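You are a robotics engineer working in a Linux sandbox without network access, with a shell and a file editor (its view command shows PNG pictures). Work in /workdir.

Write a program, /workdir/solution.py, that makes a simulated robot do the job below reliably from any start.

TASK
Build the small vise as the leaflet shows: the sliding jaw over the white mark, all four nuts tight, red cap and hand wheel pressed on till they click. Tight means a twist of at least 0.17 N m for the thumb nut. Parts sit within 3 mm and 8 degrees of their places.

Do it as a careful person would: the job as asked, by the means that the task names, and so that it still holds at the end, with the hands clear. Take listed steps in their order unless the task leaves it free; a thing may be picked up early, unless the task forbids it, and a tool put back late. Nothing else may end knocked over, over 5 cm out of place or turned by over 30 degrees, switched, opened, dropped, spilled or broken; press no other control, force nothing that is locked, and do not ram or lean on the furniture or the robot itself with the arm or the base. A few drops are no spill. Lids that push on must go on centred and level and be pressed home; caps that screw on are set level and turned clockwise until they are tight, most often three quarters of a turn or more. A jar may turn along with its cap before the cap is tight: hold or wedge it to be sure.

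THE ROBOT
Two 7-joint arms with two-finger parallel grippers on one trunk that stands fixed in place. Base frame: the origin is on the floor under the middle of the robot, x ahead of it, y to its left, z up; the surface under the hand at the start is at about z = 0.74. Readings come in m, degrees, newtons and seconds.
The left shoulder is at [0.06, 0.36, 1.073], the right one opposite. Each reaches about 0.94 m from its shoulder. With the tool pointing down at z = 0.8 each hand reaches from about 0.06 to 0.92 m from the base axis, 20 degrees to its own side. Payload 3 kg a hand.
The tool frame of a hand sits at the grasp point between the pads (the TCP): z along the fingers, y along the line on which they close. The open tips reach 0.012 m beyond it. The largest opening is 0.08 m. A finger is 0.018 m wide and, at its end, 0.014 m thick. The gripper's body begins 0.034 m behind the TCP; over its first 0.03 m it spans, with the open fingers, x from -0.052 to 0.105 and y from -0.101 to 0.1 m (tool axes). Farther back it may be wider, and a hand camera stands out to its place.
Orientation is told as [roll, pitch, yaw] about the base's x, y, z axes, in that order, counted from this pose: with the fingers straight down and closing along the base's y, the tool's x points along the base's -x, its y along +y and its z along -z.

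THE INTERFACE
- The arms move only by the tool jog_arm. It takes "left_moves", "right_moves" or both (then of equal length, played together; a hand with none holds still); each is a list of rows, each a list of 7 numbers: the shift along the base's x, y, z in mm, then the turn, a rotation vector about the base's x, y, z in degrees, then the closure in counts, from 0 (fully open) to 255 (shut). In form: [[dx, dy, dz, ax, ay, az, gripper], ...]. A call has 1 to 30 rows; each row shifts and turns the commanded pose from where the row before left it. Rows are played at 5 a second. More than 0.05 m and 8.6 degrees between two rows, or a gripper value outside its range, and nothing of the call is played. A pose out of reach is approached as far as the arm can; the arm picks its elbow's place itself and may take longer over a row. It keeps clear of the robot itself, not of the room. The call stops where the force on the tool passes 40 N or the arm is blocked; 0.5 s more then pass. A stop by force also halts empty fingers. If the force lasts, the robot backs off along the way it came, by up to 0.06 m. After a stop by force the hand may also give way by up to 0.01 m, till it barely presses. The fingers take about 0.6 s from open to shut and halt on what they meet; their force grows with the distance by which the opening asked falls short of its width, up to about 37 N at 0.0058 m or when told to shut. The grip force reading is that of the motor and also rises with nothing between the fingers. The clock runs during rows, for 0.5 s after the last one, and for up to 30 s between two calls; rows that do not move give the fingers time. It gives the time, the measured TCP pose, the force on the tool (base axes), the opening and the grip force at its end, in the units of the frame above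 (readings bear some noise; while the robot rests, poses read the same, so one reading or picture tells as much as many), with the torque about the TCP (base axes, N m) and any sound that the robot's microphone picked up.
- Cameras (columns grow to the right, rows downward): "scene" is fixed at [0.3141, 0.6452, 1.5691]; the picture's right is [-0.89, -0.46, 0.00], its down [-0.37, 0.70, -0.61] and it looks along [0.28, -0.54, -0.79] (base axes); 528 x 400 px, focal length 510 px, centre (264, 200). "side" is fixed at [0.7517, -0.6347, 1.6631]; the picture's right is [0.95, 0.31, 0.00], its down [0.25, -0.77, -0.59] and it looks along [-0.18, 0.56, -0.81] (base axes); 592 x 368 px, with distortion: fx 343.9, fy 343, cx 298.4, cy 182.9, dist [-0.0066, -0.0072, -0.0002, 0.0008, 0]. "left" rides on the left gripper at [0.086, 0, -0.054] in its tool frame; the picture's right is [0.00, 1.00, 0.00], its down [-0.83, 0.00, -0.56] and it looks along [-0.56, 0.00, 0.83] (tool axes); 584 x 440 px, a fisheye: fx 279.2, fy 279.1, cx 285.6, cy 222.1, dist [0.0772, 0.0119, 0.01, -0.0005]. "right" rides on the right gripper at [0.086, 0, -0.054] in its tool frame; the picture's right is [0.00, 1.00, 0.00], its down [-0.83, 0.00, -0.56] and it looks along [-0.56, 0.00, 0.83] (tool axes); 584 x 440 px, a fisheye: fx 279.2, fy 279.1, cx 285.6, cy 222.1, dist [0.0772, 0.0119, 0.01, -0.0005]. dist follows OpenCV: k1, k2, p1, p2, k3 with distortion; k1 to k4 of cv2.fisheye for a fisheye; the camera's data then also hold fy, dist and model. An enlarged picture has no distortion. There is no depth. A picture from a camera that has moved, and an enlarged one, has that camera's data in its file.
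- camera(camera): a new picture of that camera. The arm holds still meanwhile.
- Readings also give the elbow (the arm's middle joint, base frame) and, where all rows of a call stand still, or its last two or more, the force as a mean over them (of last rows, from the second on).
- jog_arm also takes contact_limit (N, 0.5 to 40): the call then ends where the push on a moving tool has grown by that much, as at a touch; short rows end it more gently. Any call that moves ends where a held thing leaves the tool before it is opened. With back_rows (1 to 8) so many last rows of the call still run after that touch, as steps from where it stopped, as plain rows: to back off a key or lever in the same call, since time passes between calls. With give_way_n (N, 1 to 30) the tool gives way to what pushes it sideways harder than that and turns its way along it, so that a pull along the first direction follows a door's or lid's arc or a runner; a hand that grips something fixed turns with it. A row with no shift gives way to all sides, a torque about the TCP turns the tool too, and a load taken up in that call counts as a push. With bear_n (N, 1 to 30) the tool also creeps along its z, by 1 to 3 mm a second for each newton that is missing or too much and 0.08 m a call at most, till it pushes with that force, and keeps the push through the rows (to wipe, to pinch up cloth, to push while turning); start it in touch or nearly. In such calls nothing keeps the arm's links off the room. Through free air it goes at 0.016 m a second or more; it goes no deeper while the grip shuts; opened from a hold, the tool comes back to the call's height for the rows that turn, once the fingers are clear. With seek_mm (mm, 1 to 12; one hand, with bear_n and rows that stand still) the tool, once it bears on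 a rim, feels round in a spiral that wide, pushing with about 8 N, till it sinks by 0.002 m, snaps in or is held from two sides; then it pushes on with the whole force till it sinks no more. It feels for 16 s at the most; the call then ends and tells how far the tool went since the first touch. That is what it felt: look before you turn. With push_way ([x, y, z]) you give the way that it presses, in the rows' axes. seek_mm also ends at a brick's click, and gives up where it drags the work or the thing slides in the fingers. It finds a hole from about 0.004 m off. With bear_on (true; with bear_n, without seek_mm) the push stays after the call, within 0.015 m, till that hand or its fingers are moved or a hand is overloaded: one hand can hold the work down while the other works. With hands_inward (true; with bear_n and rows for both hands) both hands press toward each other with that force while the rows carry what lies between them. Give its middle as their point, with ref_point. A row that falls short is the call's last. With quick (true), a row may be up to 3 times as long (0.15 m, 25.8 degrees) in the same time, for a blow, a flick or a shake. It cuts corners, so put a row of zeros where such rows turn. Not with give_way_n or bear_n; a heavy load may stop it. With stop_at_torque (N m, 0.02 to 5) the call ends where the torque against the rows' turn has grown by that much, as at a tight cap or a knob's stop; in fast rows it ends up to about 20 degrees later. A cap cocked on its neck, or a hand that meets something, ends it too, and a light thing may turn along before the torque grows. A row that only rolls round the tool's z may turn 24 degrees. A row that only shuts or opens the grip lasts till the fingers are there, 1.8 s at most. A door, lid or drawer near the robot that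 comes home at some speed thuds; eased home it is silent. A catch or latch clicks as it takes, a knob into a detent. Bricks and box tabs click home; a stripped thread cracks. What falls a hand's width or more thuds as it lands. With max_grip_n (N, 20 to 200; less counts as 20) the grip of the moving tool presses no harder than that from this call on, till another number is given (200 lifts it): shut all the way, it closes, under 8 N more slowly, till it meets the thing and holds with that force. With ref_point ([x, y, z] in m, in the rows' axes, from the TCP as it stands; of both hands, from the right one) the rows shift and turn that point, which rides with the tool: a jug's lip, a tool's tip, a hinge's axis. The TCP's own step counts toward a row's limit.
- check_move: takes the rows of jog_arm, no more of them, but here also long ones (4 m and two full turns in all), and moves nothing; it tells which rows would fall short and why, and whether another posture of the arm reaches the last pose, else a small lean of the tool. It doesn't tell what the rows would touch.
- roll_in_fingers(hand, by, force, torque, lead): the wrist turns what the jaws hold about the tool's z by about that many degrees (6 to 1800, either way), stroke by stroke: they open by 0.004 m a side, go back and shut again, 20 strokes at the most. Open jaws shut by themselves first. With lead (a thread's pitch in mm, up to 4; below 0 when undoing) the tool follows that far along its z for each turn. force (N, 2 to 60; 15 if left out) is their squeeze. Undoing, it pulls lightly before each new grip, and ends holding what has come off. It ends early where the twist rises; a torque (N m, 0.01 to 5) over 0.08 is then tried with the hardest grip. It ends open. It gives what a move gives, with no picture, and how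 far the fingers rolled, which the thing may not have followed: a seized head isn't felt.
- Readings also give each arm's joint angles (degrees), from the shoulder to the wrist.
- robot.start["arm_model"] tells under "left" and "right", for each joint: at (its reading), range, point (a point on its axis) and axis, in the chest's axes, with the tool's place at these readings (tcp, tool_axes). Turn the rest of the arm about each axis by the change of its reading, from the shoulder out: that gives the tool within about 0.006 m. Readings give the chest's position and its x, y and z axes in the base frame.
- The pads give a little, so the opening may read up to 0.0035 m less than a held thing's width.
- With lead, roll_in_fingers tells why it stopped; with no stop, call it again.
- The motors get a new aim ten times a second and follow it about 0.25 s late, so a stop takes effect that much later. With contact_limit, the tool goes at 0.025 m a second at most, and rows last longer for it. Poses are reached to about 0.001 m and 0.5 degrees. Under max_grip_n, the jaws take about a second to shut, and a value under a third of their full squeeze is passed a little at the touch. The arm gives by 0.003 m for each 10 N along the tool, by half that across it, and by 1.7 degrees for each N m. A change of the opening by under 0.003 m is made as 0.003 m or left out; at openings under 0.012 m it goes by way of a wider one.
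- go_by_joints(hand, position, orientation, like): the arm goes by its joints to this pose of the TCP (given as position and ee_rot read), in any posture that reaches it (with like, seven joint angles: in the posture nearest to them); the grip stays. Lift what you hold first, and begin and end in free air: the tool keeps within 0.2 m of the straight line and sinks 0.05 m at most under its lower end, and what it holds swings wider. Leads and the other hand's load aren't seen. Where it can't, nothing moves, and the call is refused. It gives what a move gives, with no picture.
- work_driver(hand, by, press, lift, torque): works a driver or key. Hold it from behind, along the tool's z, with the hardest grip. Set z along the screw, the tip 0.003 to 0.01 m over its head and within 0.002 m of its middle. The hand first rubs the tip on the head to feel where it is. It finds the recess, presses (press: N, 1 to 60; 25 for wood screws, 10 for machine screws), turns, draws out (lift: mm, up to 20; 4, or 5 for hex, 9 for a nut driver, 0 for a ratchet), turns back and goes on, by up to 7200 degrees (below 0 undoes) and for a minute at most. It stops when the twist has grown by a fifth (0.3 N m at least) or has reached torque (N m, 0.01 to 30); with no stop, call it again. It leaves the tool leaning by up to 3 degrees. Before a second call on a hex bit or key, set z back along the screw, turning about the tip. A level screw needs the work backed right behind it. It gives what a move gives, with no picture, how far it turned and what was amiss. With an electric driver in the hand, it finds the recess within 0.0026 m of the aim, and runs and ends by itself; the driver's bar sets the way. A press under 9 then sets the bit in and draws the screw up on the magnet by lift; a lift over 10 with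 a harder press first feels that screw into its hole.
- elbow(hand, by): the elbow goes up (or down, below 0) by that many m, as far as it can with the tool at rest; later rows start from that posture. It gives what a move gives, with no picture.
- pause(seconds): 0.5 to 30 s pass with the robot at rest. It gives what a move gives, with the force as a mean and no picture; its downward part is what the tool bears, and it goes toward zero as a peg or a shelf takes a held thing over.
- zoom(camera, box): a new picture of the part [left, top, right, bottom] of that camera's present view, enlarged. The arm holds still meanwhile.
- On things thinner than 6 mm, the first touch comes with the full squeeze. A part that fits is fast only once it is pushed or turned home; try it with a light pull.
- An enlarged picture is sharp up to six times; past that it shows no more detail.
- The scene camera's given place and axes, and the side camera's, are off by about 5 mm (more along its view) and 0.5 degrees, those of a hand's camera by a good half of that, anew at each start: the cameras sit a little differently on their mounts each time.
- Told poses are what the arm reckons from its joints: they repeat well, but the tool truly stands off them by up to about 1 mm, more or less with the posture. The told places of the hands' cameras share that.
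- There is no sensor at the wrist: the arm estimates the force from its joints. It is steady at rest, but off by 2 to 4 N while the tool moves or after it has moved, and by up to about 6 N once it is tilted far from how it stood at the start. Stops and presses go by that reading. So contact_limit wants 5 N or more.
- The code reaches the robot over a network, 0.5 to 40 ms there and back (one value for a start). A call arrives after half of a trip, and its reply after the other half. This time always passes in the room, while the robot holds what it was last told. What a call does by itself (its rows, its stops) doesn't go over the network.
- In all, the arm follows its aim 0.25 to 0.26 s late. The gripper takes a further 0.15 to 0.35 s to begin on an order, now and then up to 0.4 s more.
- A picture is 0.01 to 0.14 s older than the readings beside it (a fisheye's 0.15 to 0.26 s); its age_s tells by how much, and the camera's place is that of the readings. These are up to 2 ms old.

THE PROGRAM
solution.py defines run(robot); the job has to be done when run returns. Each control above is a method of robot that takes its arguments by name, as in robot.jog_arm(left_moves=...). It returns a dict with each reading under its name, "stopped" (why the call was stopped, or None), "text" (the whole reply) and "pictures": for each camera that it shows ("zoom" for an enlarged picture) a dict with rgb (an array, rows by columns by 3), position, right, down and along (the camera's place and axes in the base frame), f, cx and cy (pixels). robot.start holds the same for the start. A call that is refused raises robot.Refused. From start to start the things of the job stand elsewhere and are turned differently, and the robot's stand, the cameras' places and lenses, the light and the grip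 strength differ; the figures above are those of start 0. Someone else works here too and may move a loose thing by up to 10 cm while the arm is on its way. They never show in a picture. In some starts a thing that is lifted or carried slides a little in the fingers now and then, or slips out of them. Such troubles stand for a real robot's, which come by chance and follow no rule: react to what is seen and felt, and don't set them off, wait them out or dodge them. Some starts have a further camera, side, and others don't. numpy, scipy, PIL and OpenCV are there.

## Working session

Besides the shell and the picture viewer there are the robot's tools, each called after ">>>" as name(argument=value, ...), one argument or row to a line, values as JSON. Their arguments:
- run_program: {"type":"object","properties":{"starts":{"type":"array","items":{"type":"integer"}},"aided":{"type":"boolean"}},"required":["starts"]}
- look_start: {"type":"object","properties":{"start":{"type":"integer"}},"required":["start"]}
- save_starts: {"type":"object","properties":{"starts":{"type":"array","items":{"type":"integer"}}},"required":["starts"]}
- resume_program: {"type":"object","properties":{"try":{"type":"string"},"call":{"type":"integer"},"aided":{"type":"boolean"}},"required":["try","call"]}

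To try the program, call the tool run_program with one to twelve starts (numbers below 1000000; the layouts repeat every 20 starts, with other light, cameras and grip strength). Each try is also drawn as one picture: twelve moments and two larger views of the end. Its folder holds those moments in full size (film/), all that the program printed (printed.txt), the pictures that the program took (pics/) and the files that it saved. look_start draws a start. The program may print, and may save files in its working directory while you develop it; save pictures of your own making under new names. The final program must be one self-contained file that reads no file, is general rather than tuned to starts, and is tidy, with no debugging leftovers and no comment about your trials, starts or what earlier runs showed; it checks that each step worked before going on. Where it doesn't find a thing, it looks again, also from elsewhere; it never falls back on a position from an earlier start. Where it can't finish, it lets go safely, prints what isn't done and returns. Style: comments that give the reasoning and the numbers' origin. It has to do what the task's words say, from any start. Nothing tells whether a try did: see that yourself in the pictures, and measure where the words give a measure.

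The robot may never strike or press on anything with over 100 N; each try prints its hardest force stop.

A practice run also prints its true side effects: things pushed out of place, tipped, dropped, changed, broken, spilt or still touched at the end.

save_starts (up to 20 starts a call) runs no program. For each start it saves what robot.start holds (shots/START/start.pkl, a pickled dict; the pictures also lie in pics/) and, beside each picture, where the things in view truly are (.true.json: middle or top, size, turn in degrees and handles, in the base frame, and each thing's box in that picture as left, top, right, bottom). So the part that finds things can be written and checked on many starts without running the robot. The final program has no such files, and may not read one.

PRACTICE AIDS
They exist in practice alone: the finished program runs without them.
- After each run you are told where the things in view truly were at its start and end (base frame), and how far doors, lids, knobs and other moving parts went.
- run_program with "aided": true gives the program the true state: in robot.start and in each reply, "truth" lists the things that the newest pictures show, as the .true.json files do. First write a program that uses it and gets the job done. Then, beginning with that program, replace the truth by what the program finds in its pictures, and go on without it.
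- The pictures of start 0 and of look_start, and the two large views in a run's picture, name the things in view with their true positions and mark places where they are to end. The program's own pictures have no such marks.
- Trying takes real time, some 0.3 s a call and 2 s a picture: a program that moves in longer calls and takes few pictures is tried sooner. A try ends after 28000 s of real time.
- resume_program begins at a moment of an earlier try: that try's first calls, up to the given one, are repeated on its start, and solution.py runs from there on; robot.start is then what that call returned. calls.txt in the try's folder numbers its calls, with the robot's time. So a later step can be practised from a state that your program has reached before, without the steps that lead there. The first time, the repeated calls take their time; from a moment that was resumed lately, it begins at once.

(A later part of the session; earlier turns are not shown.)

```bash
cd /workdir && cat src/70_job*
```

```text
# ---------------------------------------------------------------------------------------------
# The job.
# ---------------------------------------------------------------------------------------------

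# Places from which a hand's camera overlooks its half of the table; at the first one it is out of the way.
LOOKOUTS = np.array([(420, 520, 1100), (420, 150, 1080), (640, 330, 1060)])
ELSEWHERE = [((0, 0, 0), 0), ((40, -70, -40), 20), ((-10, 70, -30), -20)]      # their shift and yaw on further looks
TOUCH = 8.0          # N; the force reading wanders by up to 4 N while the arm moves
TIGHT = 0.25         # N m; half as much again as the task asks, since the reading is an estimate
SLIPPED = "it has slipped from the fingers"
PATIENCE = 8         # so many troubles with one step, and the job is given up


class Trouble(Exception):
    """Something is not as expected. The hands are then freed, and the table is looked over anew."""


def demand(condition, trouble):
    if not condition:
        raise Trouble(trouble)


class Job:
    def __init__(self, robot):
        self.robot, self.scene, self.arms = robot, Scene(), [Arm(robot, "left"), Arm(robot, "right")]
        self.planner = Planner(self.scene, self.arms)
        self.move = None                                               # the one whose part is in a hand
        self.fresh = False                                             # whether the scene is up to date

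    # --- getting about ---

    def route(self, arm, start, goal, move=None):
        """Goals that lead up, round the shoulder and down again, on the lowest way that is clear."""
        shapes = [(hand_shape(round(arm.opening if move is None else move.width)), np.eye(4))]
        shapes += [(move.thing.shape, inv(move.hold))] if move else []
        # Things may have been moved since they were seen; none is higher than the saddle on its board (82).
        floor = TABLE + (95 if norm((goal - start)[:2, 3]) > 60 else 20)
        best, widest = [goal], -np.inf
        for height, inset in sorted(grid(np.arange(0, 280, 35), (0, 100)), key=sum):
            ends = [moved(pose, max(floor + height - min(place(pose @ inner, shape.tips)[:, 2].min() for shape, inner in shapes), 0) * Z)
                    for pose in (start, goal)]
            way = [ends[0], *arm.arc(*[arm.drawn_in(pose, inset) for pose in ends]), ends[1]]
            poses = np.array(arm.path(way[0], way[1:]))
            clear = min(np.min(self.scene.room(shape, poses @ inner, [move and move.thing], 25)) for shape, inner in shapes)
            clear -= 25 * np.isinf(arm.strain(poses)).any()
            if clear > widest + 1:
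                best, widest = way + [goal], clear
            if clear >= 20:
                break
        log('  route', arm.side, round(float(widest), 1), height, inset) if widest < 20 else 0  #DEBUG
        return best

    def travel(self, arm, goal):
        for other in self.arms:
            if other is not arm:
                self.park(other)
        arm.go(*self.route(arm, arm.aim, goal, self.move))
        if "out of reach" in arm.text:
            self.planner.barred.append((arm, goal[:3, 3]))
        demand(not arm.stopped, "the arm was stopped on its way" if self.move is None or arm.holds else SLIPPED)

    def park(self, arm):
        goal = tool_down(LOOKOUTS[0] * (1, arm.sign, 1), 0)
        if norm(goal - arm.pose) > 5:
            arm.go(*(self.route(arm, arm.aim, goal) if self.scene.chart else [goal]))
        if arm.twisted and arm.pose[2, 3] > goal[2, 3] - 120:
            arm.untwist(goal)

    # --- looking ---

    def survey(self, count, step):
        """Finds everything anew, in pictures from three places over each half of the table."""
        views, (offset, yaw) = [], ELSEWHERE[count % len(ELSEWHERE)]
        for arm in self.arms:
            self.park(arm)
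        for arm in self.arms:
            arm.grip(OPEN)
            if arm.camera is CAMERA:
                arm.calibrate()
            for at in LOOKOUTS + offset:
                arm.go(tool_down(at * (1, arm.sign, 1), yaw * arm.sign))
                views += arm.overlook()
            arm.go(tool_down(LOOKOUTS[0] * (1, arm.sign, 1), 0))
        self.scene.update(views, step)
        debug_survey(self, views)  #DEBUG
        demand(self.scene.bed, "the bed is not in sight")

    def inspect(self, arm, thing, yaw):
        """Takes a close look at a loose part, and a second from elsewhere unless it plainly rests as usual."""
        scene, kind, views, share = self.scene, thing.kind, [], 0
        others, pose = scene.solids(thing), thing.pose
        for stages in (1, 3):
            goal = self.planner.viewpoint(arm, thing, yaw, views)
            if goal is None:
                break
            self.travel(arm, goal)
            arm.grip(OPEN)
            views.append(arm.look(place(thing.pose, thing.shape.corners)[:, None] + 20 * sphere(8)))
            found = [fit(thing.shape, guess, views, others, 3, (2, 2, 2, 4, 4, 6)) for guess in (thing.pose, pose)[:len(views)]]
            for stage in range(stages):
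                if stage < 2 or max(map(second, found)) < 1.3 * kind.enough:
                    found.append(locate(kind, thing.middle, views, others, stage, (16, 16, 4)))
            pose, share = max(found, key=lambda match: match[1] * (
                match[1] > 0 and scene.has_room(Thing(thing.shape, match[0]), scene.bed + scene.built, set(others) & set(scene.loose))))
            rest = settled(kind, pose, scene.level(place(pose, thing.shape.middle)))
            debug_inspect(self, arm, views[-1], thing, pose, share)  #DEBUG
            if rest is not None and angle(rest[:3, :3] @ kind.ups[0], Z) < 1 and share > 1.3 * kind.enough:
                break
        demand(share > 0.9 * kind.enough, "it is no longer where it was seen")
        # Pictures tell little about distance; the ground that the part rests on tells the rest.
        if rest is not None:
            pose, _ = fit(thing.shape, rest, views, others, 3, (4, 4, 0.3, 0.3, 0.3, 5))
        log('   settled', rest is not None, ps(pose))  #DEBUG
        thing.pose = unspun(kind, pose)

    def follow_vise(self, view, others):
        """Brings the vise's pose up to date; it is loose on the table. Tells whether it showed."""
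        vise, now = self.scene.vise(), self.scene.bed[0].pose
        flat = frame(turn(yaw_of(now) * Z), (*now[:2, 3], TABLE))
        guesses = search(vise, [flat @ frame(turn(a * Z)) for a in range(-4, 5, 2)], [view],
                         grid(*[np.arange(-12, 13, 2)] * 2, [0]), 2, 2)
        found = [fit(vise, guess, [view], others, 3, (4, 4, 1, 0.3, 0.3, 2)) for guess in [flat, *guesses]]
        pose, share = found[0] if found[0][1] > 0.85 * max(map(second, found)) else max(found, key=second)
        log('   vise', ps(inv(now) @ pose), [round(f[1], 2) for f in found], 'z', round(pose[2, 3], 1))  #DEBUG
        if share > 0.3:
            self.scene.move_vise(pose)
        return share > 0.3

    def sight(self, move, step):
        """Measures in one picture how the part lies in the hand and where its seat is. Tells whether the vise showed."""
        arm, thing, scene = move.arm, move.thing, self.scene
        seat = step.target(scene)[0]
        view = arm.look(np.r_[place(arm.aim @ inv(move.hold), thing.shape.corners), place(seat, thing.shape.corners),
                              place(seat, thing.shape.middle + grid((-45, 45), (-45, 45), [0]))])
        demand(arm.holds, SLIPPED)
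        # Between flat pads a part can only slide along them and turn about the line on which they close.
        thing.pose = arm.pose @ inv(move.hold)
        prior = thing.pose  #DEBUG
        firm = fit(thing.shape, thing.pose, [view], (), 2, (1.5, 0.5, 1, 1, 2, 1), arm.pose)
        slid = [fit(thing.shape, pose, [view], (), 3, (3, 0.5, 3, 1, 6, 1), arm.pose)
                for pose in search(thing.shape, [arm.pose @ frame(turn(a * Y)) @ inv(move.hold) for a in range(-20, 21, 4)],
                                   [view], grid(np.arange(-12, 13), [0], np.arange(-3, 16)) @ arm.pose[:3, :3].T, 1.5, 3)]
        pose, share = firm if firm[1] > thing.kind.doubt * max(map(second, slid)) else max(slid, key=second)
        log('   in hand', ps(inv(arm.pose) @ pose @ move.hold), round(firm[1], 2), [round(f[1], 2) for f in slid])  #DEBUG
        thing.pose, move.hold = pose, inv(pose) @ arm.pose
        shown, host = self.follow_vise(view, [thing]), step.host_in(scene)
        if host.kind is not BED:
            before = host.pose  #DEBUG
            host.pose, _ = fit(host.shape, host.pose, [view], scene.solids(host), 2.5, (2, 2, 0.4, 0.3, 0.3, 2))
            log('   host', ps(inv(before) @ host.pose), round(_, 2))  #DEBUG
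        debug_shot(view, [(thing.shape, thing.pose, ()), (scene.vise(), scene.bed[0].pose, [thing])], 'sight', kind=thing.kind.name, prior=prior)  #DEBUG
        return shown

    def check(self, arm, thing, step):
        """Looks whether the part has come to rest in its seat."""
        thing.pose = step.target(self.scene)[0]
        view = arm.look(place(thing.pose, thing.shape.corners)[:, None] + 30 * sphere(8))
        self.follow_vise(view, [thing])
        thing.pose, sits = step.judge(self.scene, view, self.scene.solids(thing))
        debug_shot(view, [(thing.shape, thing.pose, self.scene.solids(thing)), (self.scene.vise(), self.scene.bed[0].pose, [thing])], 'check', kind=thing.kind.name)  #DEBUG
        return sits

    # --- handling ---

    def take(self, move):
        """From over the part, goes in with the fingers as wide as there is room for, and grips it."""
        arm = move.arm
        openings = np.minimum(move.width + np.array([16, 12, 8, SPREAD]), OPEN)
        rooms = [self.scene.room(hand_shape(opening), move.pick[None], [move.thing], 2.5)[0][0] for opening in openings]
        self.travel(arm, move.pick @ shift(z=-HOVER))
        arm.grip(openings[np.argmax(rooms)])
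        arm.go(move.pick, step=6, contact_limit=TOUCH + 2)
        arm.rest()
        self.move, met = move, norm((arm.pose - move.pick)[:3, 3]) > 3
        if not met:
            arm.grip(0)
            arm.rest()
        st(arm, '  gripped', move.pick)  #DEBUG
        if not arm.holds or move.final and not move.width - 4 < arm.gap < move.width + 2:
            self.planner.avoided.append(move.pick)
            raise Trouble("the fingers met something" if met else "the fingers did not close on it as planned")
        missed = frame(None, unplace(move.pick, arm.pose[:3, 3]) * (1, 0, 1))      # the pads centre it across
        move.hold, move.put = move.hold @ missed, move.put @ missed
        move.width = move.width if move.final else np.ceil(arm.gap + 1)

    def lift(self, arm):
        """Tells whether what the hand holds comes up freely; no part weighs more than 5 N."""
        return arm.go(moved(arm.aim, 25 * Z), step=6, contact_limit=TOUCH + 6)

    def let_go(self, spread):
        """Opens the fingers a little and draws them off, to where the camera has a good view."""
        move, self.move = self.move, None
        arm = move.arm
        move.thing.pose = arm.pose @ inv(move.hold) if arm.holds else move.thing.pose
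        arm.grip(min(move.width + spread, OPEN) if arm.opening == 0 else arm.opening)
        arm.go(arm.aim @ shift(z=-16), step=4)
        arm.go(arm.aim @ shift(z=16 - HOVER), step=20)
        arm.grip(OPEN)

    def set_down(self, move):
        """Puts the part down at move.put, to be taken anew."""
        arm, thing, kind = move.arm, move.thing, move.thing.kind
        put = move.put @ inv(move.hold)
        level = self.scene.level(place(put, thing.shape.middle))
        goal = moved(move.put, max(level + 0.5 - place(put, thing.shape.tips)[:, 2].min(), 0) * Z)
        self.travel(arm, moved(goal, RISE * Z))
        arm.go(goal, step=3, contact_limit=TOUCH)
        st(arm, '  set down', goal)  #DEBUG
        demand(arm.holds, SLIPPED)
        demand(arm.pose[2, 3] < goal[2, 3] + 14, "something lies where it was to be put down")
        self.let_go(12)
        rest = settled(kind, thing.pose, level, 28)
        thing.pose = unspun(kind, thing.pose if rest is None else rest)

    def install(self, move, step):
        """Lines the part up with its seat and puts it in. It may slide in the fingers, so each try begins with a look."""
        arm, scene = move.arm, self.scene
        move.hold = inv(step.target(scene, step.short)[0]) @ move.put   # told from the twin that matches the seat

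        def tool(back):
            return step.target(scene, back)[0] @ move.hold

        self.travel(arm, moved(tool(step.depth + 12), step.rise * Z))
        demand(self.sight(move, step), "the vise is no longer where it was seen")
        for _ in range(5):
            room = scene.room(hand_shape(move.width), tool(step.short)[None], [move.thing])[0][0]
            demand(room > -2.5 and np.isfinite(arm.strain([tool(step.short)])), "it has shifted too far in the fingers")
            if arm.go(tool(step.depth + 12), tool(step.depth + 3), step=5, contact_limit=TOUCH + 2):
                self.sight(move, step)
                arm.go(tool(step.depth + 1.5), step=1)
                arm.rest()
                st(arm, '  lined up', tool(step.depth + 1.5))  #DEBUG
                if self.insert(arm, step, tool(step.short)):
                    return
            way = step.target(scene)[1]
            back = min((tool(step.depth + 12) - arm.aim)[:3, 3] @ way, -10)
            demand(arm.go(moved(arm.aim, back * way), step=4, contact_limit=TOUCH + 6), "it sticks" if arm.holds else SLIPPED)
            self.sight(move, step)
        self.planner.avoided.append(move.put)
        raise Trouble("it does not go in")

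    def insert(self, arm, step, goal):
        """Eases the part in till the tool is at goal, feeling for the way if need be. Tells whether it went in."""
        seat, way = step.target(self.scene)
        arm.heard = ""

        def advance():
            """Goes on till the part touches. Gives what is left of its way."""
            arm.go(moved(goal, 3 * way), step=2, contact_limit=TOUCH)
            arm.rest()
            st(arm, '  advanced', goal)  #DEBUG
            demand(arm.holds, SLIPPED)
            return (goal - arm.pose)[:3, 3] @ way

        left = advance()
        if left > 2.5 or step.kind is NUT:
            arm.play([arm.aim] * 5, bear_n=TOUCH + 2 * (step.kind is not NUT), seek_mm=3, push_way=way.tolist())
            if step.kind is NUT:
                return self.catch(arm, seat)
            left = advance()
        return left < max(2.5, (step.depth - step.short) / 3) and (step.kind not in (CAP, WHEEL) or self.press(arm, way))

    def catch(self, arm, seat):
        """Turns the nut into the start of its thread. Tells whether it then holds against a light pull."""
        arm.rest()
        st(arm, '  sought', seat)  #DEBUG
        axis = shift(*seat[:3, 3])
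        arm.play([axis @ frame(turn(-a * Z)) @ inv(axis) @ arm.aim for a in range(0, 50, 6)], bear_n=4)
        arm.rest()
        start = arm.pose
        arm.go(moved(start, 6 * Z), step=2)
        arm.wait()
        st(arm, '  pulled', start)  #DEBUG
        return arm.holds and arm.pose[2, 3] < start[2, 3] + 1.5

    def press(self, arm, way):
        """Presses in steps of 2 mm (some 4 N each) till the click is heard. Tells whether it was."""
        start = arm.aim  #DEBUG
        for by in [2] * 9 + [15]:          # where the bed slides away first, its mass holds against a brisk push
            if arm.clicked or abs(arm.force @ way) > 30:
                break
            arm.go(moved(arm.aim, by * way), step=by)
            arm.wait()
            st(arm, '  press', start)  #DEBUG
        arm.go(moved(arm.aim, ((arm.pose - arm.aim)[:3, 3] @ way - abs(arm.force @ way) / 8) * way), step=2)
        return arm.clicked

    def tighten(self, move, step):
        """Runs the nut down its M6 thread (pitch 1) till the twist has been felt twice."""
        arm, left, felt = move.arm, step.short, 0
        at = np.r_[move.thing.middle[:2], step.target(self.scene)[0][2, 3] + 16.5]
        # The strokes turn by some 150 degrees, so they begin 90 before the middle of the last joint's range.
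        seated = tool_down(at, heading(at - arm.shoulder) - 45 * arm.sign + 90)
        arm.grip(move.width + 12)
        arm.rest()
        for _ in range(8):
            arm.go(moved(seated, max(left, 0) * Z), step=8.3)
            left -= arm.roll(by=1080, force=15, torque=TIGHT, lead=1.0 if left > 0 else 0) / 360
            st(arm, f'  rolled {left:.1f}', seated)  #DEBUG
            demand("nothing" not in arm.text, "it is not between the fingers")
            if "twist" in arm.text:
                # For a margin, the hardest grip goes on over more than one flute of the rim.
                arm.go(seated, step=8.3)
                arm.grip(0)
                arm.play([arm.aim @ frame(turn(a * Z)) for a in range(3, 70, 3)], stop_at_torque=1.5 * TIGHT)
                st(arm, f'  twisted {arm.stopped}', seated)  #DEBUG
                left, felt = 0, felt + 1 + bool(arm.stopped)
                arm.grip(move.width + 12)
            if felt > 1:
                return
        raise Trouble("it does not get tight")

    # --- the steps ---

    def choose(self, step):
        """Picks the part for a step and takes a close look at it. Gives the arm that looked, and the part."""
        things = [thing for thing in self.scene.loose if thing.kind is step.kind]
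        demand(things, "it is not in sight")
        things = [thing for thing in things if step.miss(self.scene, thing) < 8] or things
        move = self.planner.plan(things, step)
        thing = move.thing if move else things[0]
        arm = move.arm if move else min(self.arms, key=lambda arm: arm.radius(thing.middle))
        if arm.twisted:
            self.park(arm)
        self.inspect(arm, thing, yaw_of(move.pick[:3, :3] @ DOWN) if move else 0)
        return arm, thing

    def build(self, step):
        """Brings one part to its seat, by way of other rests if need be, and gives it."""
        fastened = step.kind in (NUT, CAP, WHEEL)                      # the twist or the click shows that these are in
        for _ in range(6):
            arm, thing = self.choose(step)
            placed = step.miss(self.scene, thing) < 8                  # an earlier try may have got it that far
            if placed and not fastened and self.check(arm, thing, step):
                return thing
            move = self.planner.plan([thing], step) or self.planner.grab(thing)
            if move is None:
                self.planner.barred.clear()
                raise Trouble("no hand can take it")
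            debug_move(move)  #DEBUG
            self.take(move)
            if not self.lift(move.arm):
                demand(move.arm.holds, SLIPPED)
                demand(placed and step.kind is NUT, "it does not come up")
            elif move.final:
                self.install(move, step)
                thing.pose = step.target(self.scene)[0]
            else:
                self.set_down(move)
                continue
            if step.kind is NUT:
                self.tighten(move, step)
            self.let_go(step.spread + 5 * (step.kind is not SPINDLE))
            thing.pose = step.target(self.scene)[0]
            if fastened or self.check(move.arm, thing, step):
                return thing
        raise Trouble("it does not come to sit in its place")

    def slide_bed(self, steps):
        """Drags the bed by a side wall till a hand can get at every seat."""
        for _ in range(3):
            move = self.planner.drag(steps)
            if move is None:
                return
            debug_move(move)  #DEBUG
            self.take(move)
            move.arm.go(move.put, step=8)
            st(move.arm, '  dragged', move.put)  #DEBUG
            move.thing = copy(move.thing)                              # where it has got to is for the survey to tell
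            self.let_go(10)
            self.survey(0, steps[0])

    def free_hands(self):
        """A part that is still held goes back to where it was taken from."""
        move = self.move
        if move:
            arm = move.arm
            if arm.holds and move.thing.kind is not BED and norm(arm.pose - move.pick) > 8 and self.lift(arm):
                arm.go(*self.route(arm, arm.aim, moved(move.pick, RISE * Z), move), step=20)
                arm.go(moved(arm.aim, (move.pick - arm.aim)[2, 3] * Z), step=3, contact_limit=TOUCH)
            self.let_go(8)
        for arm in self.arms:
            if arm.pose[2, 3] < TABLE + 80:
                arm.go(arm.aim @ shift(z=-40), step=8)
            self.park(arm)

    def finish(self):
        """Takes the steps in their order and gives those not done. After a trouble it looks anew and tries again."""
        scene, troubles = self.scene, 0
        while len(scene.built) < len(STEPS) and troubles < PATIENCE:
            step = STEPS[len(scene.built)]
            log('STEP', len(scene.built), step.kind.name, 'call', self.robot.n, 'real', round(_tm.time() - self.robot.t0), 'sim', round(self.robot.time))  #DEBUG
            debug_state(self)  #DEBUG
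            try:
                if not self.fresh:
                    self.free_hands()
                    self.survey(troubles, step)
                    self.slide_bed(STEPS[len(scene.built):])
                self.fresh = True
                thing = self.build(step)
                scene.loose.remove(thing)
                scene.built.append(thing)
                troubles = 0
            except (Trouble, self.robot.Refused) as trouble:
                print(f"{step.kind.name}: {trouble}")
                log('TROUBLE', step.kind.name, trouble, 'call', self.robot.n)  #DEBUG
                troubles, self.fresh = troubles + 1, False
        self.free_hands()
        return STEPS[len(scene.built):]


def run(robot):
    robot = Spy(robot)  #DEBUG
    job = Job(robot)
    debug_begin(job)  #DEBUG
    left = job.finish()
    print("Not done: " + ", ".join(step.kind.name for step in left) if left else "The vise is built.")
    log('END', len(left), 'real', round(_tm.time() - robot.t0), 'sim', round(robot.time))  #DEBUG
```

```bash
cd /workdir && cat src/60_plan*
```

```text
# ---------------------------------------------------------------------------------------------
# Planning: which hand takes a part how, and whether it has to be put down and taken anew.
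# ---------------------------------------------------------------------------------------------

SPREAD = 5.0         # the fingers come and go at least this much wider than the part
HOVER = 70.0         # so far beyond the tool, a thing is in the middle of the hand camera's view
RISE = 35.0          # at full speed a held part comes no nearer to where it will touch; it may have slid out
PITCHES = np.arange(-180, 180, 10)


@dataclass(eq=False)
class Pinch:
    """A way to hold a part, in its own frame. The hand may pitch about the line on which the fingers close."""
    centre: tuple                # where the middle of the pads goes
    across: np.ndarray
    width: float
    backs: tuple                 # by how much they may stay behind that; the deepest grip is the safest
    fitting: float = -1          # up to which pitch the part can be fitted so
    above: tuple = (0, 0, 1)     # where the hand is at pitch 0
    costs: tuple = (0, 0)        # for the two ways round


def jaw_pinches(back, front):
    """One finger goes into the T-slot. The other pinches are for setting a fallen jaw up."""
    return [Pinch(((back + front - 8) / 2, 0, 21), X, front - 8 - back, (0, 6), 30),
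            Pinch(((back + front) / 2, 0, 12), X, front - back, (6, 14, 22)),
            Pinch((2, 0, 15), Z, 30, (0, 8, 16), above=(1, 0, 0))]


PINCHES = {
    BED: [Pinch((0, y, 29), Y, 20, (0,), 20) for y in (-32, 32)],
    # The spindle is best held at its balance point, with its collar in view.
    SPINDLE: [Pinch((0, 0, z), X, 12, (0,), 20, (0, 1, 0), (3 + abs(z + 55) / 10, abs(z + 55) / 10)) for z in (-38, -55, -75, -95)],
    FIXED_JAW: jaw_pinches(-16, 26),
    SLIDING_JAW: jaw_pinches(-22, 28),
    KEEP: [Pinch((0, 0, 10.5), X, 32, (0, 3, 8), 30), Pinch((0, 0, 7), Z, 14, (0, 8), above=(1, 0, 0))],
    SADDLE: [Pinch((0, 0, 53), turn(a * Z) @ X, 12, (0,), 20) for a in range(0, 180, 45)] +
            [Pinch((0, 0, 26), Y, 43, (0, 6)), Pinch((0, 0, 28), X, 26, (0, 6))],
    # A face sinks into its slot, so it is held by its top: across its thickness, or by its ends beside the cap.
    FACE: [Pinch((6, 0, 24), X, 12, (0, -5), 0), Pinch((5, 0, 24), Y, 56, (0, -5), 0, costs=(2, 2)),
           Pinch((11, 0, 12), Y, 46, (3, 6, 9)), Pinch((4, 0, 12), Y, 46, (3, 6, 9)), Pinch((1, 0, 12), Y, 56, (3, 6, 9))],
    NUT: [Pinch((0, 0, 10), X, 24, (0.6, 3, 6), 0, costs=(0,)), Pinch((0, 0, 5), X, 24, (1, 4, 7), costs=(0,)),
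          Pinch((0, 0, 7.5), Z, 15, (3,), above=(0, 1, 0), costs=(0,))],
    CAP: [Pinch((0, 0, 6.5), X, 22, (5, 6.5), 0, costs=(0,)), Pinch((0, 0, 9), X, 22, (5, 8), costs=(0,)),
          Pinch((0, 0, 7), Z, 14, (3,), above=(0, 1, 0), costs=(0,))],
    WHEEL: [Pinch((0, 0, 19), X, 53, (-3, 3), 20, (0, 1, 0)), Pinch((0, 0, 16), X, 53, (3, 6), above=(0, 1, 0))],
}


class Holds:
    """All holds of a kind, as arrays over its pinches' variants and PITCHES: the tool's pose in the part's
    frame, the width, the cost (infinite if the hand doesn't fit), and whether the part can be fitted so."""

    def __init__(self, kind):
        rows = []
        for pinch in PINCHES[kind]:
            for side, cost in zip((1, -1), pinch.costs):
                y, z = side * pinch.across, -np.array(pinch.above, float)
                for back in pinch.backs:
                    tools = np.array([frame(np.c_[np.cross(y, z), y, z] @ turn(pitch * Y), pinch.centre) @ shift(z=-3 - back)
                                      for pitch in PITCHES])
                    rows.append((tools, np.full(len(tools), pinch.width), np.abs(PITCHES) <= pinch.fitting,
                                 cost + abs(back - pinch.backs[0]) / 3 + self._cost(kind.shape, tools, pinch.width)))
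        self.tools, self.widths, self.fitting, self.costs = map(np.array, zip(*rows))

    @staticmethod
    def _cost(shape, tools, width):
        """Little contact with the pads costs; the rest of the hand has to stay clear of the part."""
        pads = [grid(np.arange(-8, 9, 2), [k * (width / 2 - 1)], np.arange(-5, 12, 2)) for k in (-1, 1)]
        contact = np.min([np.sum(shape.distance(place_each(tools, pad)) < 0, 1) for pad in pads], 0)
        clear = hand_shape(width + 2).distance(place_each(inv(tools), shape.skin)).min(1) > 0
        return np.where(clear & (contact >= 5), 12 / (contact + 1), np.inf)


holds_of = lru_cache(maxsize=None)(Holds)


@dataclass(eq=False)
class Step:
    """One part of the leaflet's order, and where it goes in its host."""
    kind: Kind
    host: Kind
    pose: np.ndarray
    depth: float                 # from the first possible touch to its seat
    short: float = 0.0           # the hand lets go, or begins to turn, so far before the seat
    spread: float = SPREAD
    way: tuple = (0, 0, -1)      # in the host's frame
    rise: float = RISE - 12      # the part is brought to 12 before the first touch, and so much higher

    def target(self, scene, back=0.0):
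        """Where the part goes, and the way it goes there, in the base frame."""
        host = self.host_in(scene).pose
        way = host[:3, :3] @ self.way
        return moved(host @ self.pose, -back * way), way

    def host_in(self, scene):
        return next(thing for thing in scene.bed + scene.built if thing.kind is self.host)

    def miss(self, scene, thing):
        return norm(thing.middle - place(self.target(scene)[0], thing.shape.middle))

    def judge(self, scene, view, others):
        """Gives the part's pose as the view shows it on its way into the seat, and whether it sits there."""
        shape, seat = self.kind.shape, self.target(scene)[0]
        pivot = self.host_in(scene).pose @ frame(None, place(self.pose, shape.middle))
        play = 4 if self.kind is SADDLE else 1                         # nothing guides the saddle along the spindle
        home, share = fit(shape, seat, [view], others, 2, (play, 1, 0.4, 0.5, 0.5, 3), pivot)
        shifts = grid(np.arange(-play, play + 1), (-1, 0, 1), np.arange(3, self.depth + 4)) @ pivot[:3, :3].T
        tilts = [pivot @ frame(turn(tilt)) @ inv(pivot) @ seat for tilt in grid((0, -4, 4), (0, -4, 4), [0])]
        stuck, rival = max((fit(shape, pose, [view], others, 2, (play, 1, 3, 3, 3, 3), pivot)
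                            for pose in search(shape, tilts, [view], shifts, 1.5, 3)), key=second)
        # One picture tells a height only to some 3 mm; a part that catches on its way stays far higher.
        high = unplace(pivot, place(stuck, shape.middle))[2] > 3.5 and share < self.kind.doubt * rival
        off = unplace(pivot, place(home, shape.middle))
        askew = self.kind.twins is not SPINS and abs(yaw_of(home[:3, :3] @ seat[:3, :3].T)) > 5
        log('   check', off, round(yaw_of(home[:3, :3] @ seat[:3, :3].T), 1), round(share, 2), 'rival', unplace(pivot, place(stuck, shape.middle)), round(rival, 2))  #DEBUG
        return stuck if high else home, share > 0.6 * self.kind.enough and norm(off) < 2.3 and not (high or askew)


LYING = np.c_[Y, Z, X]           # a round part's axis along the bed
STEPS = [
    Step(SPINDLE, BED, frame(LYING, (83.6, 0, SEAT + 6)), 16, spread=2.5),     # the channel just takes the fingers
    Step(FIXED_JAW, BED, shift(-STUD_X, 0, WAYS), 37),
    Step(KEEP, BED, shift(STUD_X, 0, WAYS), 21),
    *[Step(NUT, BED, shift(x, y, WAYS + thick), 7, 5.7)
      for x, thick in ((-STUD_X, 30), (STUD_X, 14)) for y in (-STUD_Y, STUD_Y)],
    Step(SADDLE, BED, shift(MARK, 0, RIDE), 25),
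    Step(SLIDING_JAW, SADDLE, frame(turn(180 * Z), (0, 0, WAYS - RIDE)), 40),
    Step(CAP, SADDLE, shift(0, 0, WAYS + 30 - RIDE), 10, 1.3),
    Step(FACE, FIXED_JAW, shift(18.7, 0, 6), 24, 11),                          # it drops the rest by itself
    Step(FACE, SLIDING_JAW, shift(20.7, 0, 6), 24, 11),
    Step(WHEEL, BED, frame(LYING, (119.8, 0, SEAT + 6)), 12, 2, way=(-1, 0, 0), rise=55),    # to see the bed past it
]


@dataclass(eq=False)
class Move:
    """A part is taken with the tool at pick and let go with the tool at put: in its seat, or to be taken anew."""
    cost: float
    arm: Arm
    hold: np.ndarray
    width: float
    pick: np.ndarray
    put: np.ndarray
    final: bool
    thing: Thing = None


class Planner:
    def __init__(self, scene, arms):
        self.scene, self.arms = scene, arms
        self.avoided, self.barred = [], []                             # tool poses that failed; places an arm didn't reach

    def effort(self, arm, tools):
        """What speaks against these poses of an arm's tool: its lean, a stretched or crossed arm, a turned wrist."""
        wrists, planes = arm.wrist(tools)
        radii = arm.radius(tools[..., :3, 3])
        costs = (np.degrees(np.arccos(np.clip(-tools[..., 2, 2], -1, 1))) / 25 + np.maximum(radii - 740, 0) / 30
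                 + np.maximum(-arm.sign * planes - 45, 0) / 8 + np.abs(wrists + 20) / 150)
        for tool in self.avoided:
            costs += 3 * (np.abs((tools - tool) * (50, 50, 50, 1)).max((-1, -2)) < 10)
        for who, at in self.barred:
            costs[(who is arm) & (norm(tools[..., :2, 3] - at[:2], axis=-1) < 50)] = np.inf
        return np.where(radii < 950, costs, np.inf)

    def crowding(self, opening, tools, without, least):
        """What it costs that things are near the hand; infinite with less room than least."""
        room, cloth = self.scene.room(hand_shape(opening), tools, without, least + 0.1)
        costs = np.where(room > least, np.maximum(10 - cloth, 0) / 8, np.inf)
        # The ground's height is well known, so the tips may come near it: the room is judged a little higher.
        if (room > least).any():
            costs[room > least] += 0.6 * (5 - self.scene.room(hand_shape(opening), moved(tools[room > least], 3.5 * Z), without)[0])
        return costs

    def table(self, kind, pose, usable, without=(), step=None, margin=0.0):
        """For each arm and hold, the cost of having the part at pose, and the tool's pose for that.
        With a step, it is fitted there. margin is reach to spare."""
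        holds = holds_of(kind)
        tools = pose @ np.array(kind.twins) @ holds.tools[:, :, None]
        usable = (usable & np.isfinite(holds.costs))[..., None] & (tools[..., 2, 2] < -0.47)    # leaning 62 degrees at most
        crowding = np.full(usable.shape, np.inf)
        for width in np.unique(holds.widths[usable.any(2)]):
            these = usable & (holds.widths == width)[..., None]
            crowding[these] = self.crowding(width + (step.spread if step else SPREAD), tools[these], without, 0 if step else 0.6)
        if step and kind is NUT:
            crowding[:] = crowding.max(2, keepdims=True)              # the hand turns all round there
        costs = np.array([crowding + self.effort(arm, tools) for arm in self.arms])
        for arm, cost in zip(self.arms, costs):
            lifted = 60 * Z if step is None else step.rise * Z - (step.depth - step.short + 14) * step.target(self.scene)[1]
            outward = margin * unit((pose[:3, 3] - arm.shoulder) * (1, 1, 0))
            for poses in (moved(tools, outward), tools @ shift(z=-HOVER), moved(tools, lifted)):
                if np.isfinite(cost).any():
                    cost[np.isfinite(cost)] += arm.strain(poses[np.isfinite(cost)]) / 80
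        variants, pitches = np.indices(holds.costs.shape)
        return costs.min(3), tools[variants, pitches, costs.argmin(3)]

    def fitting(self, step, without=(), margin=0.0):
        return self.table(step.kind, step.target(self.scene, step.short)[0], holds_of(step.kind).fitting, without, step, margin)

    def spots(self, thing):
        """A few free places to put the part down: away from the edge, in easy reach of both hands if possible."""
        scene, chart = self.scene, self.scene.chart
        points = grid(np.arange(330, 800, 20), np.arange(-500, 500, 20), [TABLE])
        for point in points:
            point[2] = scene.level(point)
        inland = cv2.erode(np.uint8(chart.top & (scene.heights == 0)), np.ones((31, 31)))
        free = np.where(chart.at(inland, points) > 0.9, 90.0, 0)
        for other in scene.solids(thing) + scene.leaflet:
            if other in scene.boards:                                  # well on a board or well beside it
                outside = np.abs(unplace(other.pose, points)[:, :2]) - other.shape.corners.max(0)[:2]
                free = np.minimum(free, np.abs(outside.max(1)) + 25)
            else:
                free = np.minimum(free, other.distance(points + 15 * Z))
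        radii = np.array([arm.radius(points) for arm in self.arms])
        costs = (norm(points - thing.middle, axis=1) / 200 + np.maximum(np.abs(radii - 540) - 100, 0).sum(0) / 50
                 + np.maximum(thing.shape.radius + 70 - free, 0) / 15)
        costs[free < min(thing.shape.radius + 25, 85)] = np.inf
        chosen = []
        while len(chosen) < 3 and np.isfinite(costs.min()):
            chosen.append(points[costs.argmin()])
            costs[norm(points - chosen[-1], axis=1) < 110] = np.inf
        return chosen

    def plan(self, things, step):
        """The first of the fewest moves that bring one of the things to its seat; None if there are none."""
        kind, holds = step.kind, holds_of(step.kind)

        def cheapest(picks, puts, final):
            costs = picks[0] + puts[0] + holds.costs
            k = np.unravel_index(costs.argmin(), costs.shape)
            return Move(costs[k], self.arms[k[0]], holds.tools[k[1:]], holds.widths[k[1:]], picks[1][k], puts[1][k], final)

        def tilted(table):
            """A part may be let go up to 20 degrees off its rest; it falls into it."""
            costs = np.array([np.roll(table[0], k, 2) + k * k for k in range(-2, 3)])
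            tools = np.array([np.roll(table[1], k, 2) for k in range(-2, 3)])
            return costs.min(0), tools[(costs.argmin(0), *np.indices(costs.shape[1:]))]

        @lru_cache(maxsize=None)
        def rests(thing):
            poses = [kind.resting(up, yaw, at) for at in self.spots(thing) for up in kind.ups
                     for yaw in range(0, 360, 360 if kind.twins is SPINS and abs(up[2]) == 1 else 45)]
            return [(pose, -(pose @ np.array(kind.twins) @ holds.tools[:, :, None])[..., 2, 2].min(2),
                     lru_cache(maxsize=None)(lambda pose=pose: self.table(kind, pose, True, [thing]))) for pose in poses]

        def first_move(thing, picks, more):
            if more == 0:
                return cheapest(picks, fittings[thing], True)
            moves, taken = [], np.isfinite(picks[0] + holds.costs).any(0)
            for _, downward, table in rests(thing):
                # The tables take long, so rests are passed over for which the hand would have to lie flat.
                if (downward[taken] > 0.4).any() and (more > 1 or (downward[holds.fitting] > 0.5).any()):
                    move = cheapest(picks, tilted(table()), False)
                    if np.isfinite(move.cost):
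                        move.cost += first_move(thing, table(), more - 1).cost
                    moves.append(move)
                    if sum(np.isfinite(move.cost) for move in moves) > 3 - more:
                        break
            return min(moves, key=lambda move: move.cost, default=Move(np.inf, *[None] * 6))

        fittings = {thing: self.fitting(step, [thing]) for thing in things}
        for more in range(4):
            if more < 2:
                picks = {thing: self.table(kind, thing.pose, holds.fitting | (more > 0), [thing]) for thing in things}
            moves = [replace(first_move(thing, picks[thing], more), thing=thing) for thing in things
                     if np.isfinite(fittings[thing][0]).any()]
            if any(np.isfinite(move.cost) for move in moves):
                return min(moves, key=lambda move: move.cost)
        return None

    def grab(self, thing):
        """A move that brings a cramped part into the open, held wherever the fingers have room; else None."""
        skin, rows = place(thing.pose, thing.shape.surface(2)), []
        square = heading(min(thing.pose[:3, :3].T, key=lambda axis: abs(axis[2])))
        for yaw, pitch in grid(square + np.arange(0, 360, 15), (0, -25, 25)):
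            tool = tool_down(thing.middle, yaw) @ frame(turn(pitch * Y))
            points = unplace(tool, skin)
            for x, z in grid(np.linspace(-0.9, 0.9, 9) * thing.shape.radius, np.arange(points[:, 2].min() - 7, 6, 3)):
                local = points - (x, 0, z)
                between = local[(np.abs(local[:, 0]) < 10.5) & (local[:, 2] < 12)]
                padded = between[(np.abs(between[:, 0]) < 7.5) & (np.abs(between[:, 2] - 2.5) < 7.5)]
                if len(padded) < 5 or between[:, 2].min() < -30:
                    continue
                # The pads have to meet it first, at places that lie about opposite each other.
                low, high = between[:, 1].min(), between[:, 1].max()
                a, b = padded[padded[:, 1] < low + 0.5, ::2], padded[padded[:, 1] > high - 0.5, ::2]
                if len(a) and len(b) and 8 < high - low < OPEN - SPREAD:
                    skew = norm(np.maximum(np.maximum(a.min(0) - b.max(0), b.min(0) - a.max(0)), 0)) / (high - low)
                    if skew < 0.5:
                        rows.append((8 * skew + (abs(x) + abs(z)) / 5, np.ceil(high - low), tool @ shift(x, (low + high) / 2, z)))
        costs, widths, tools = map(np.array, zip(*rows))
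        for width in np.unique(widths):
            costs[widths == width] += self.crowding(width + SPREAD, tools[widths == width], [thing], 0.6)
        moves = [Move(cost, arm, inv(thing.pose) @ tool, width, tool, None, False, thing) for arm in self.arms
                 for cost, width, tool in zip(costs + self.effort(arm, tools), widths, tools) if np.isfinite(cost)]
        spots = self.spots(thing)
        for move in sorted(moves, key=lambda move: move.cost)[:100]:
            for at in spots:
                move.put = moved(move.pick, at - np.r_[thing.middle[:2], skin[:, 2].min()])
                if np.isfinite(move.arm.strain([move.pick, move.pick @ shift(z=-HOVER), move.put])).all():
                    return move
        return None

    def viewpoint(self, arm, thing, yaw, views):
        """A pose over the part, about at that yaw, from which it shows well and otherwise than in the views so far."""
        outward = unit((thing.middle - arm.shoulder) * (1, 1, 0))
        tries = grid((0, -60, 60, -120), np.arange(-180, 180, 30), (0, 50))
        tools = np.array([tool_down(thing.middle + by * outward + (HOVER + 10 + up) * Z, yaw + a) for by, a, up in tries])
        costs = np.abs(tries) @ (1 / 40, 1 / 180, 1 / 40) + self.effort(arm, tools) + arm.strain(tools) / 80
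        costs[self.scene.room(hand_shape(OPEN), tools, (), 15)[0] < 15] = np.inf
        skin, near = thing.skin()[::10], [other for other in self.scene.solids(thing) if other.distance(thing.middle[None]) < 80]
        for k in np.flatnonzero(np.isfinite(costs)):
            eye = place(tools[k], arm.camera[:3, 3])
            hidden = [other.shape.hides(unplace(other.pose, skin), unplace(other.pose, eye), -1.0) for other in near]
            costs[k] += 5 * np.mean(np.any([*hidden, hand_shape(OPEN, False).hides(unplace(tools[k], skin), arm.camera[:3, 3], 0)], 0))
            costs[k] += max(25 - angle(eye - thing.middle, Z), 0) / 5   # from straight above, its sides don't show
            costs[k] += sum(max(40 - angle(eye - thing.middle, view.eye - thing.middle), 0) / 5 for view in views)
        return tools[costs.argmin()] if np.isfinite(costs.min()) else None

    def handovers(self, pose, steps):
        """With the bed at pose, how many parts would have to change hands; infinite if one couldn't be fitted."""
        scene, count = copy(self.scene), 0
        scene.bed, scene.built, scene.loose = [Thing(BED.shape, pose, BED)], [], []
        for step in STEPS:
            scene.built.append(Thing(step.kind.shape, step.target(scene)[0], step.kind))
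        parts = scene.built
        for step in steps[::-1]:                                       # the wheel is the hardest to get at
            scene.built = parts[:STEPS.index(step)]
            able = np.isfinite(Planner(scene, self.arms).fitting(step, margin=20)[0]).any((1, 2))
            if not able.any():
                return np.inf
            reached = [[arm.radius(thing.middle) < 780 for arm in self.arms] for thing in self.scene.loose if thing.kind is step.kind]
            count += np.mean([not (able & arms).any() for arms in reached] or [0]) * (5 if step.kind is SPINDLE else 1)
        return count

    def drag(self, steps):
        """The move that slides the bed to where all parts can be fitted; None if it best stays where it is."""
        scene, bed, holds = self.scene, self.scene.bed[0], holds_of(BED)
        best, least = None, self.handovers(bed.pose, steps)
        picks = self.table(BED, bed.pose, holds.fitting, [bed])
        # Held by a wall, the bed turns only while it slides, by about a degree in 4 mm.
        ways = [way for way in grid(*[np.arange(-250, 251, 25)] * 2, np.arange(-45, 46, 15)) if 4 * abs(way[2]) < norm(way[:2])]
        for effort, x, y, yaw in sorted((1 + norm(way[:2]) / 100 + abs(way[2]) / 20, *way) for way in ways):
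            if effort >= least:
                break
            poses = np.array([moved(bed.pose @ frame(turn(s * yaw * Z)), (s * x, s * y, 0)) for s in np.linspace(0, 1, 9)])
            room, cloth = scene.room(BED.shape, moved(poses, 12 * Z), [bed, *scene.built], 12)
            if (room[1:] < min(room[0], 12) - 0.5).any() or cloth.min() < min(cloth[0], 0) or not (
                    scene.chart.at(scene.chart.top, place(poses[-1], 1.3 * BED.shape.corners)) > 0.9).all():
                continue
            puts = self.table(BED, poses[-1], holds.fitting, [bed, *scene.built])
            costs = picks[0] + puts[0] + holds.costs
            costs[np.abs([arm.wrist(a)[0] - arm.wrist(b)[0] for arm, a, b in zip(self.arms, picks[1], puts[1])]) > 120] = np.inf
            k = np.unravel_index(costs.argmin(), costs.shape)
            total = effort + self.handovers(poses[-1], steps) if np.isfinite(costs[k]) else np.inf
            if total < least:
                best, least = Move(total, self.arms[k[0]], holds.tools[k[1:]], 20, picks[1][k], puts[1][k], False, bed), total
        return best
```

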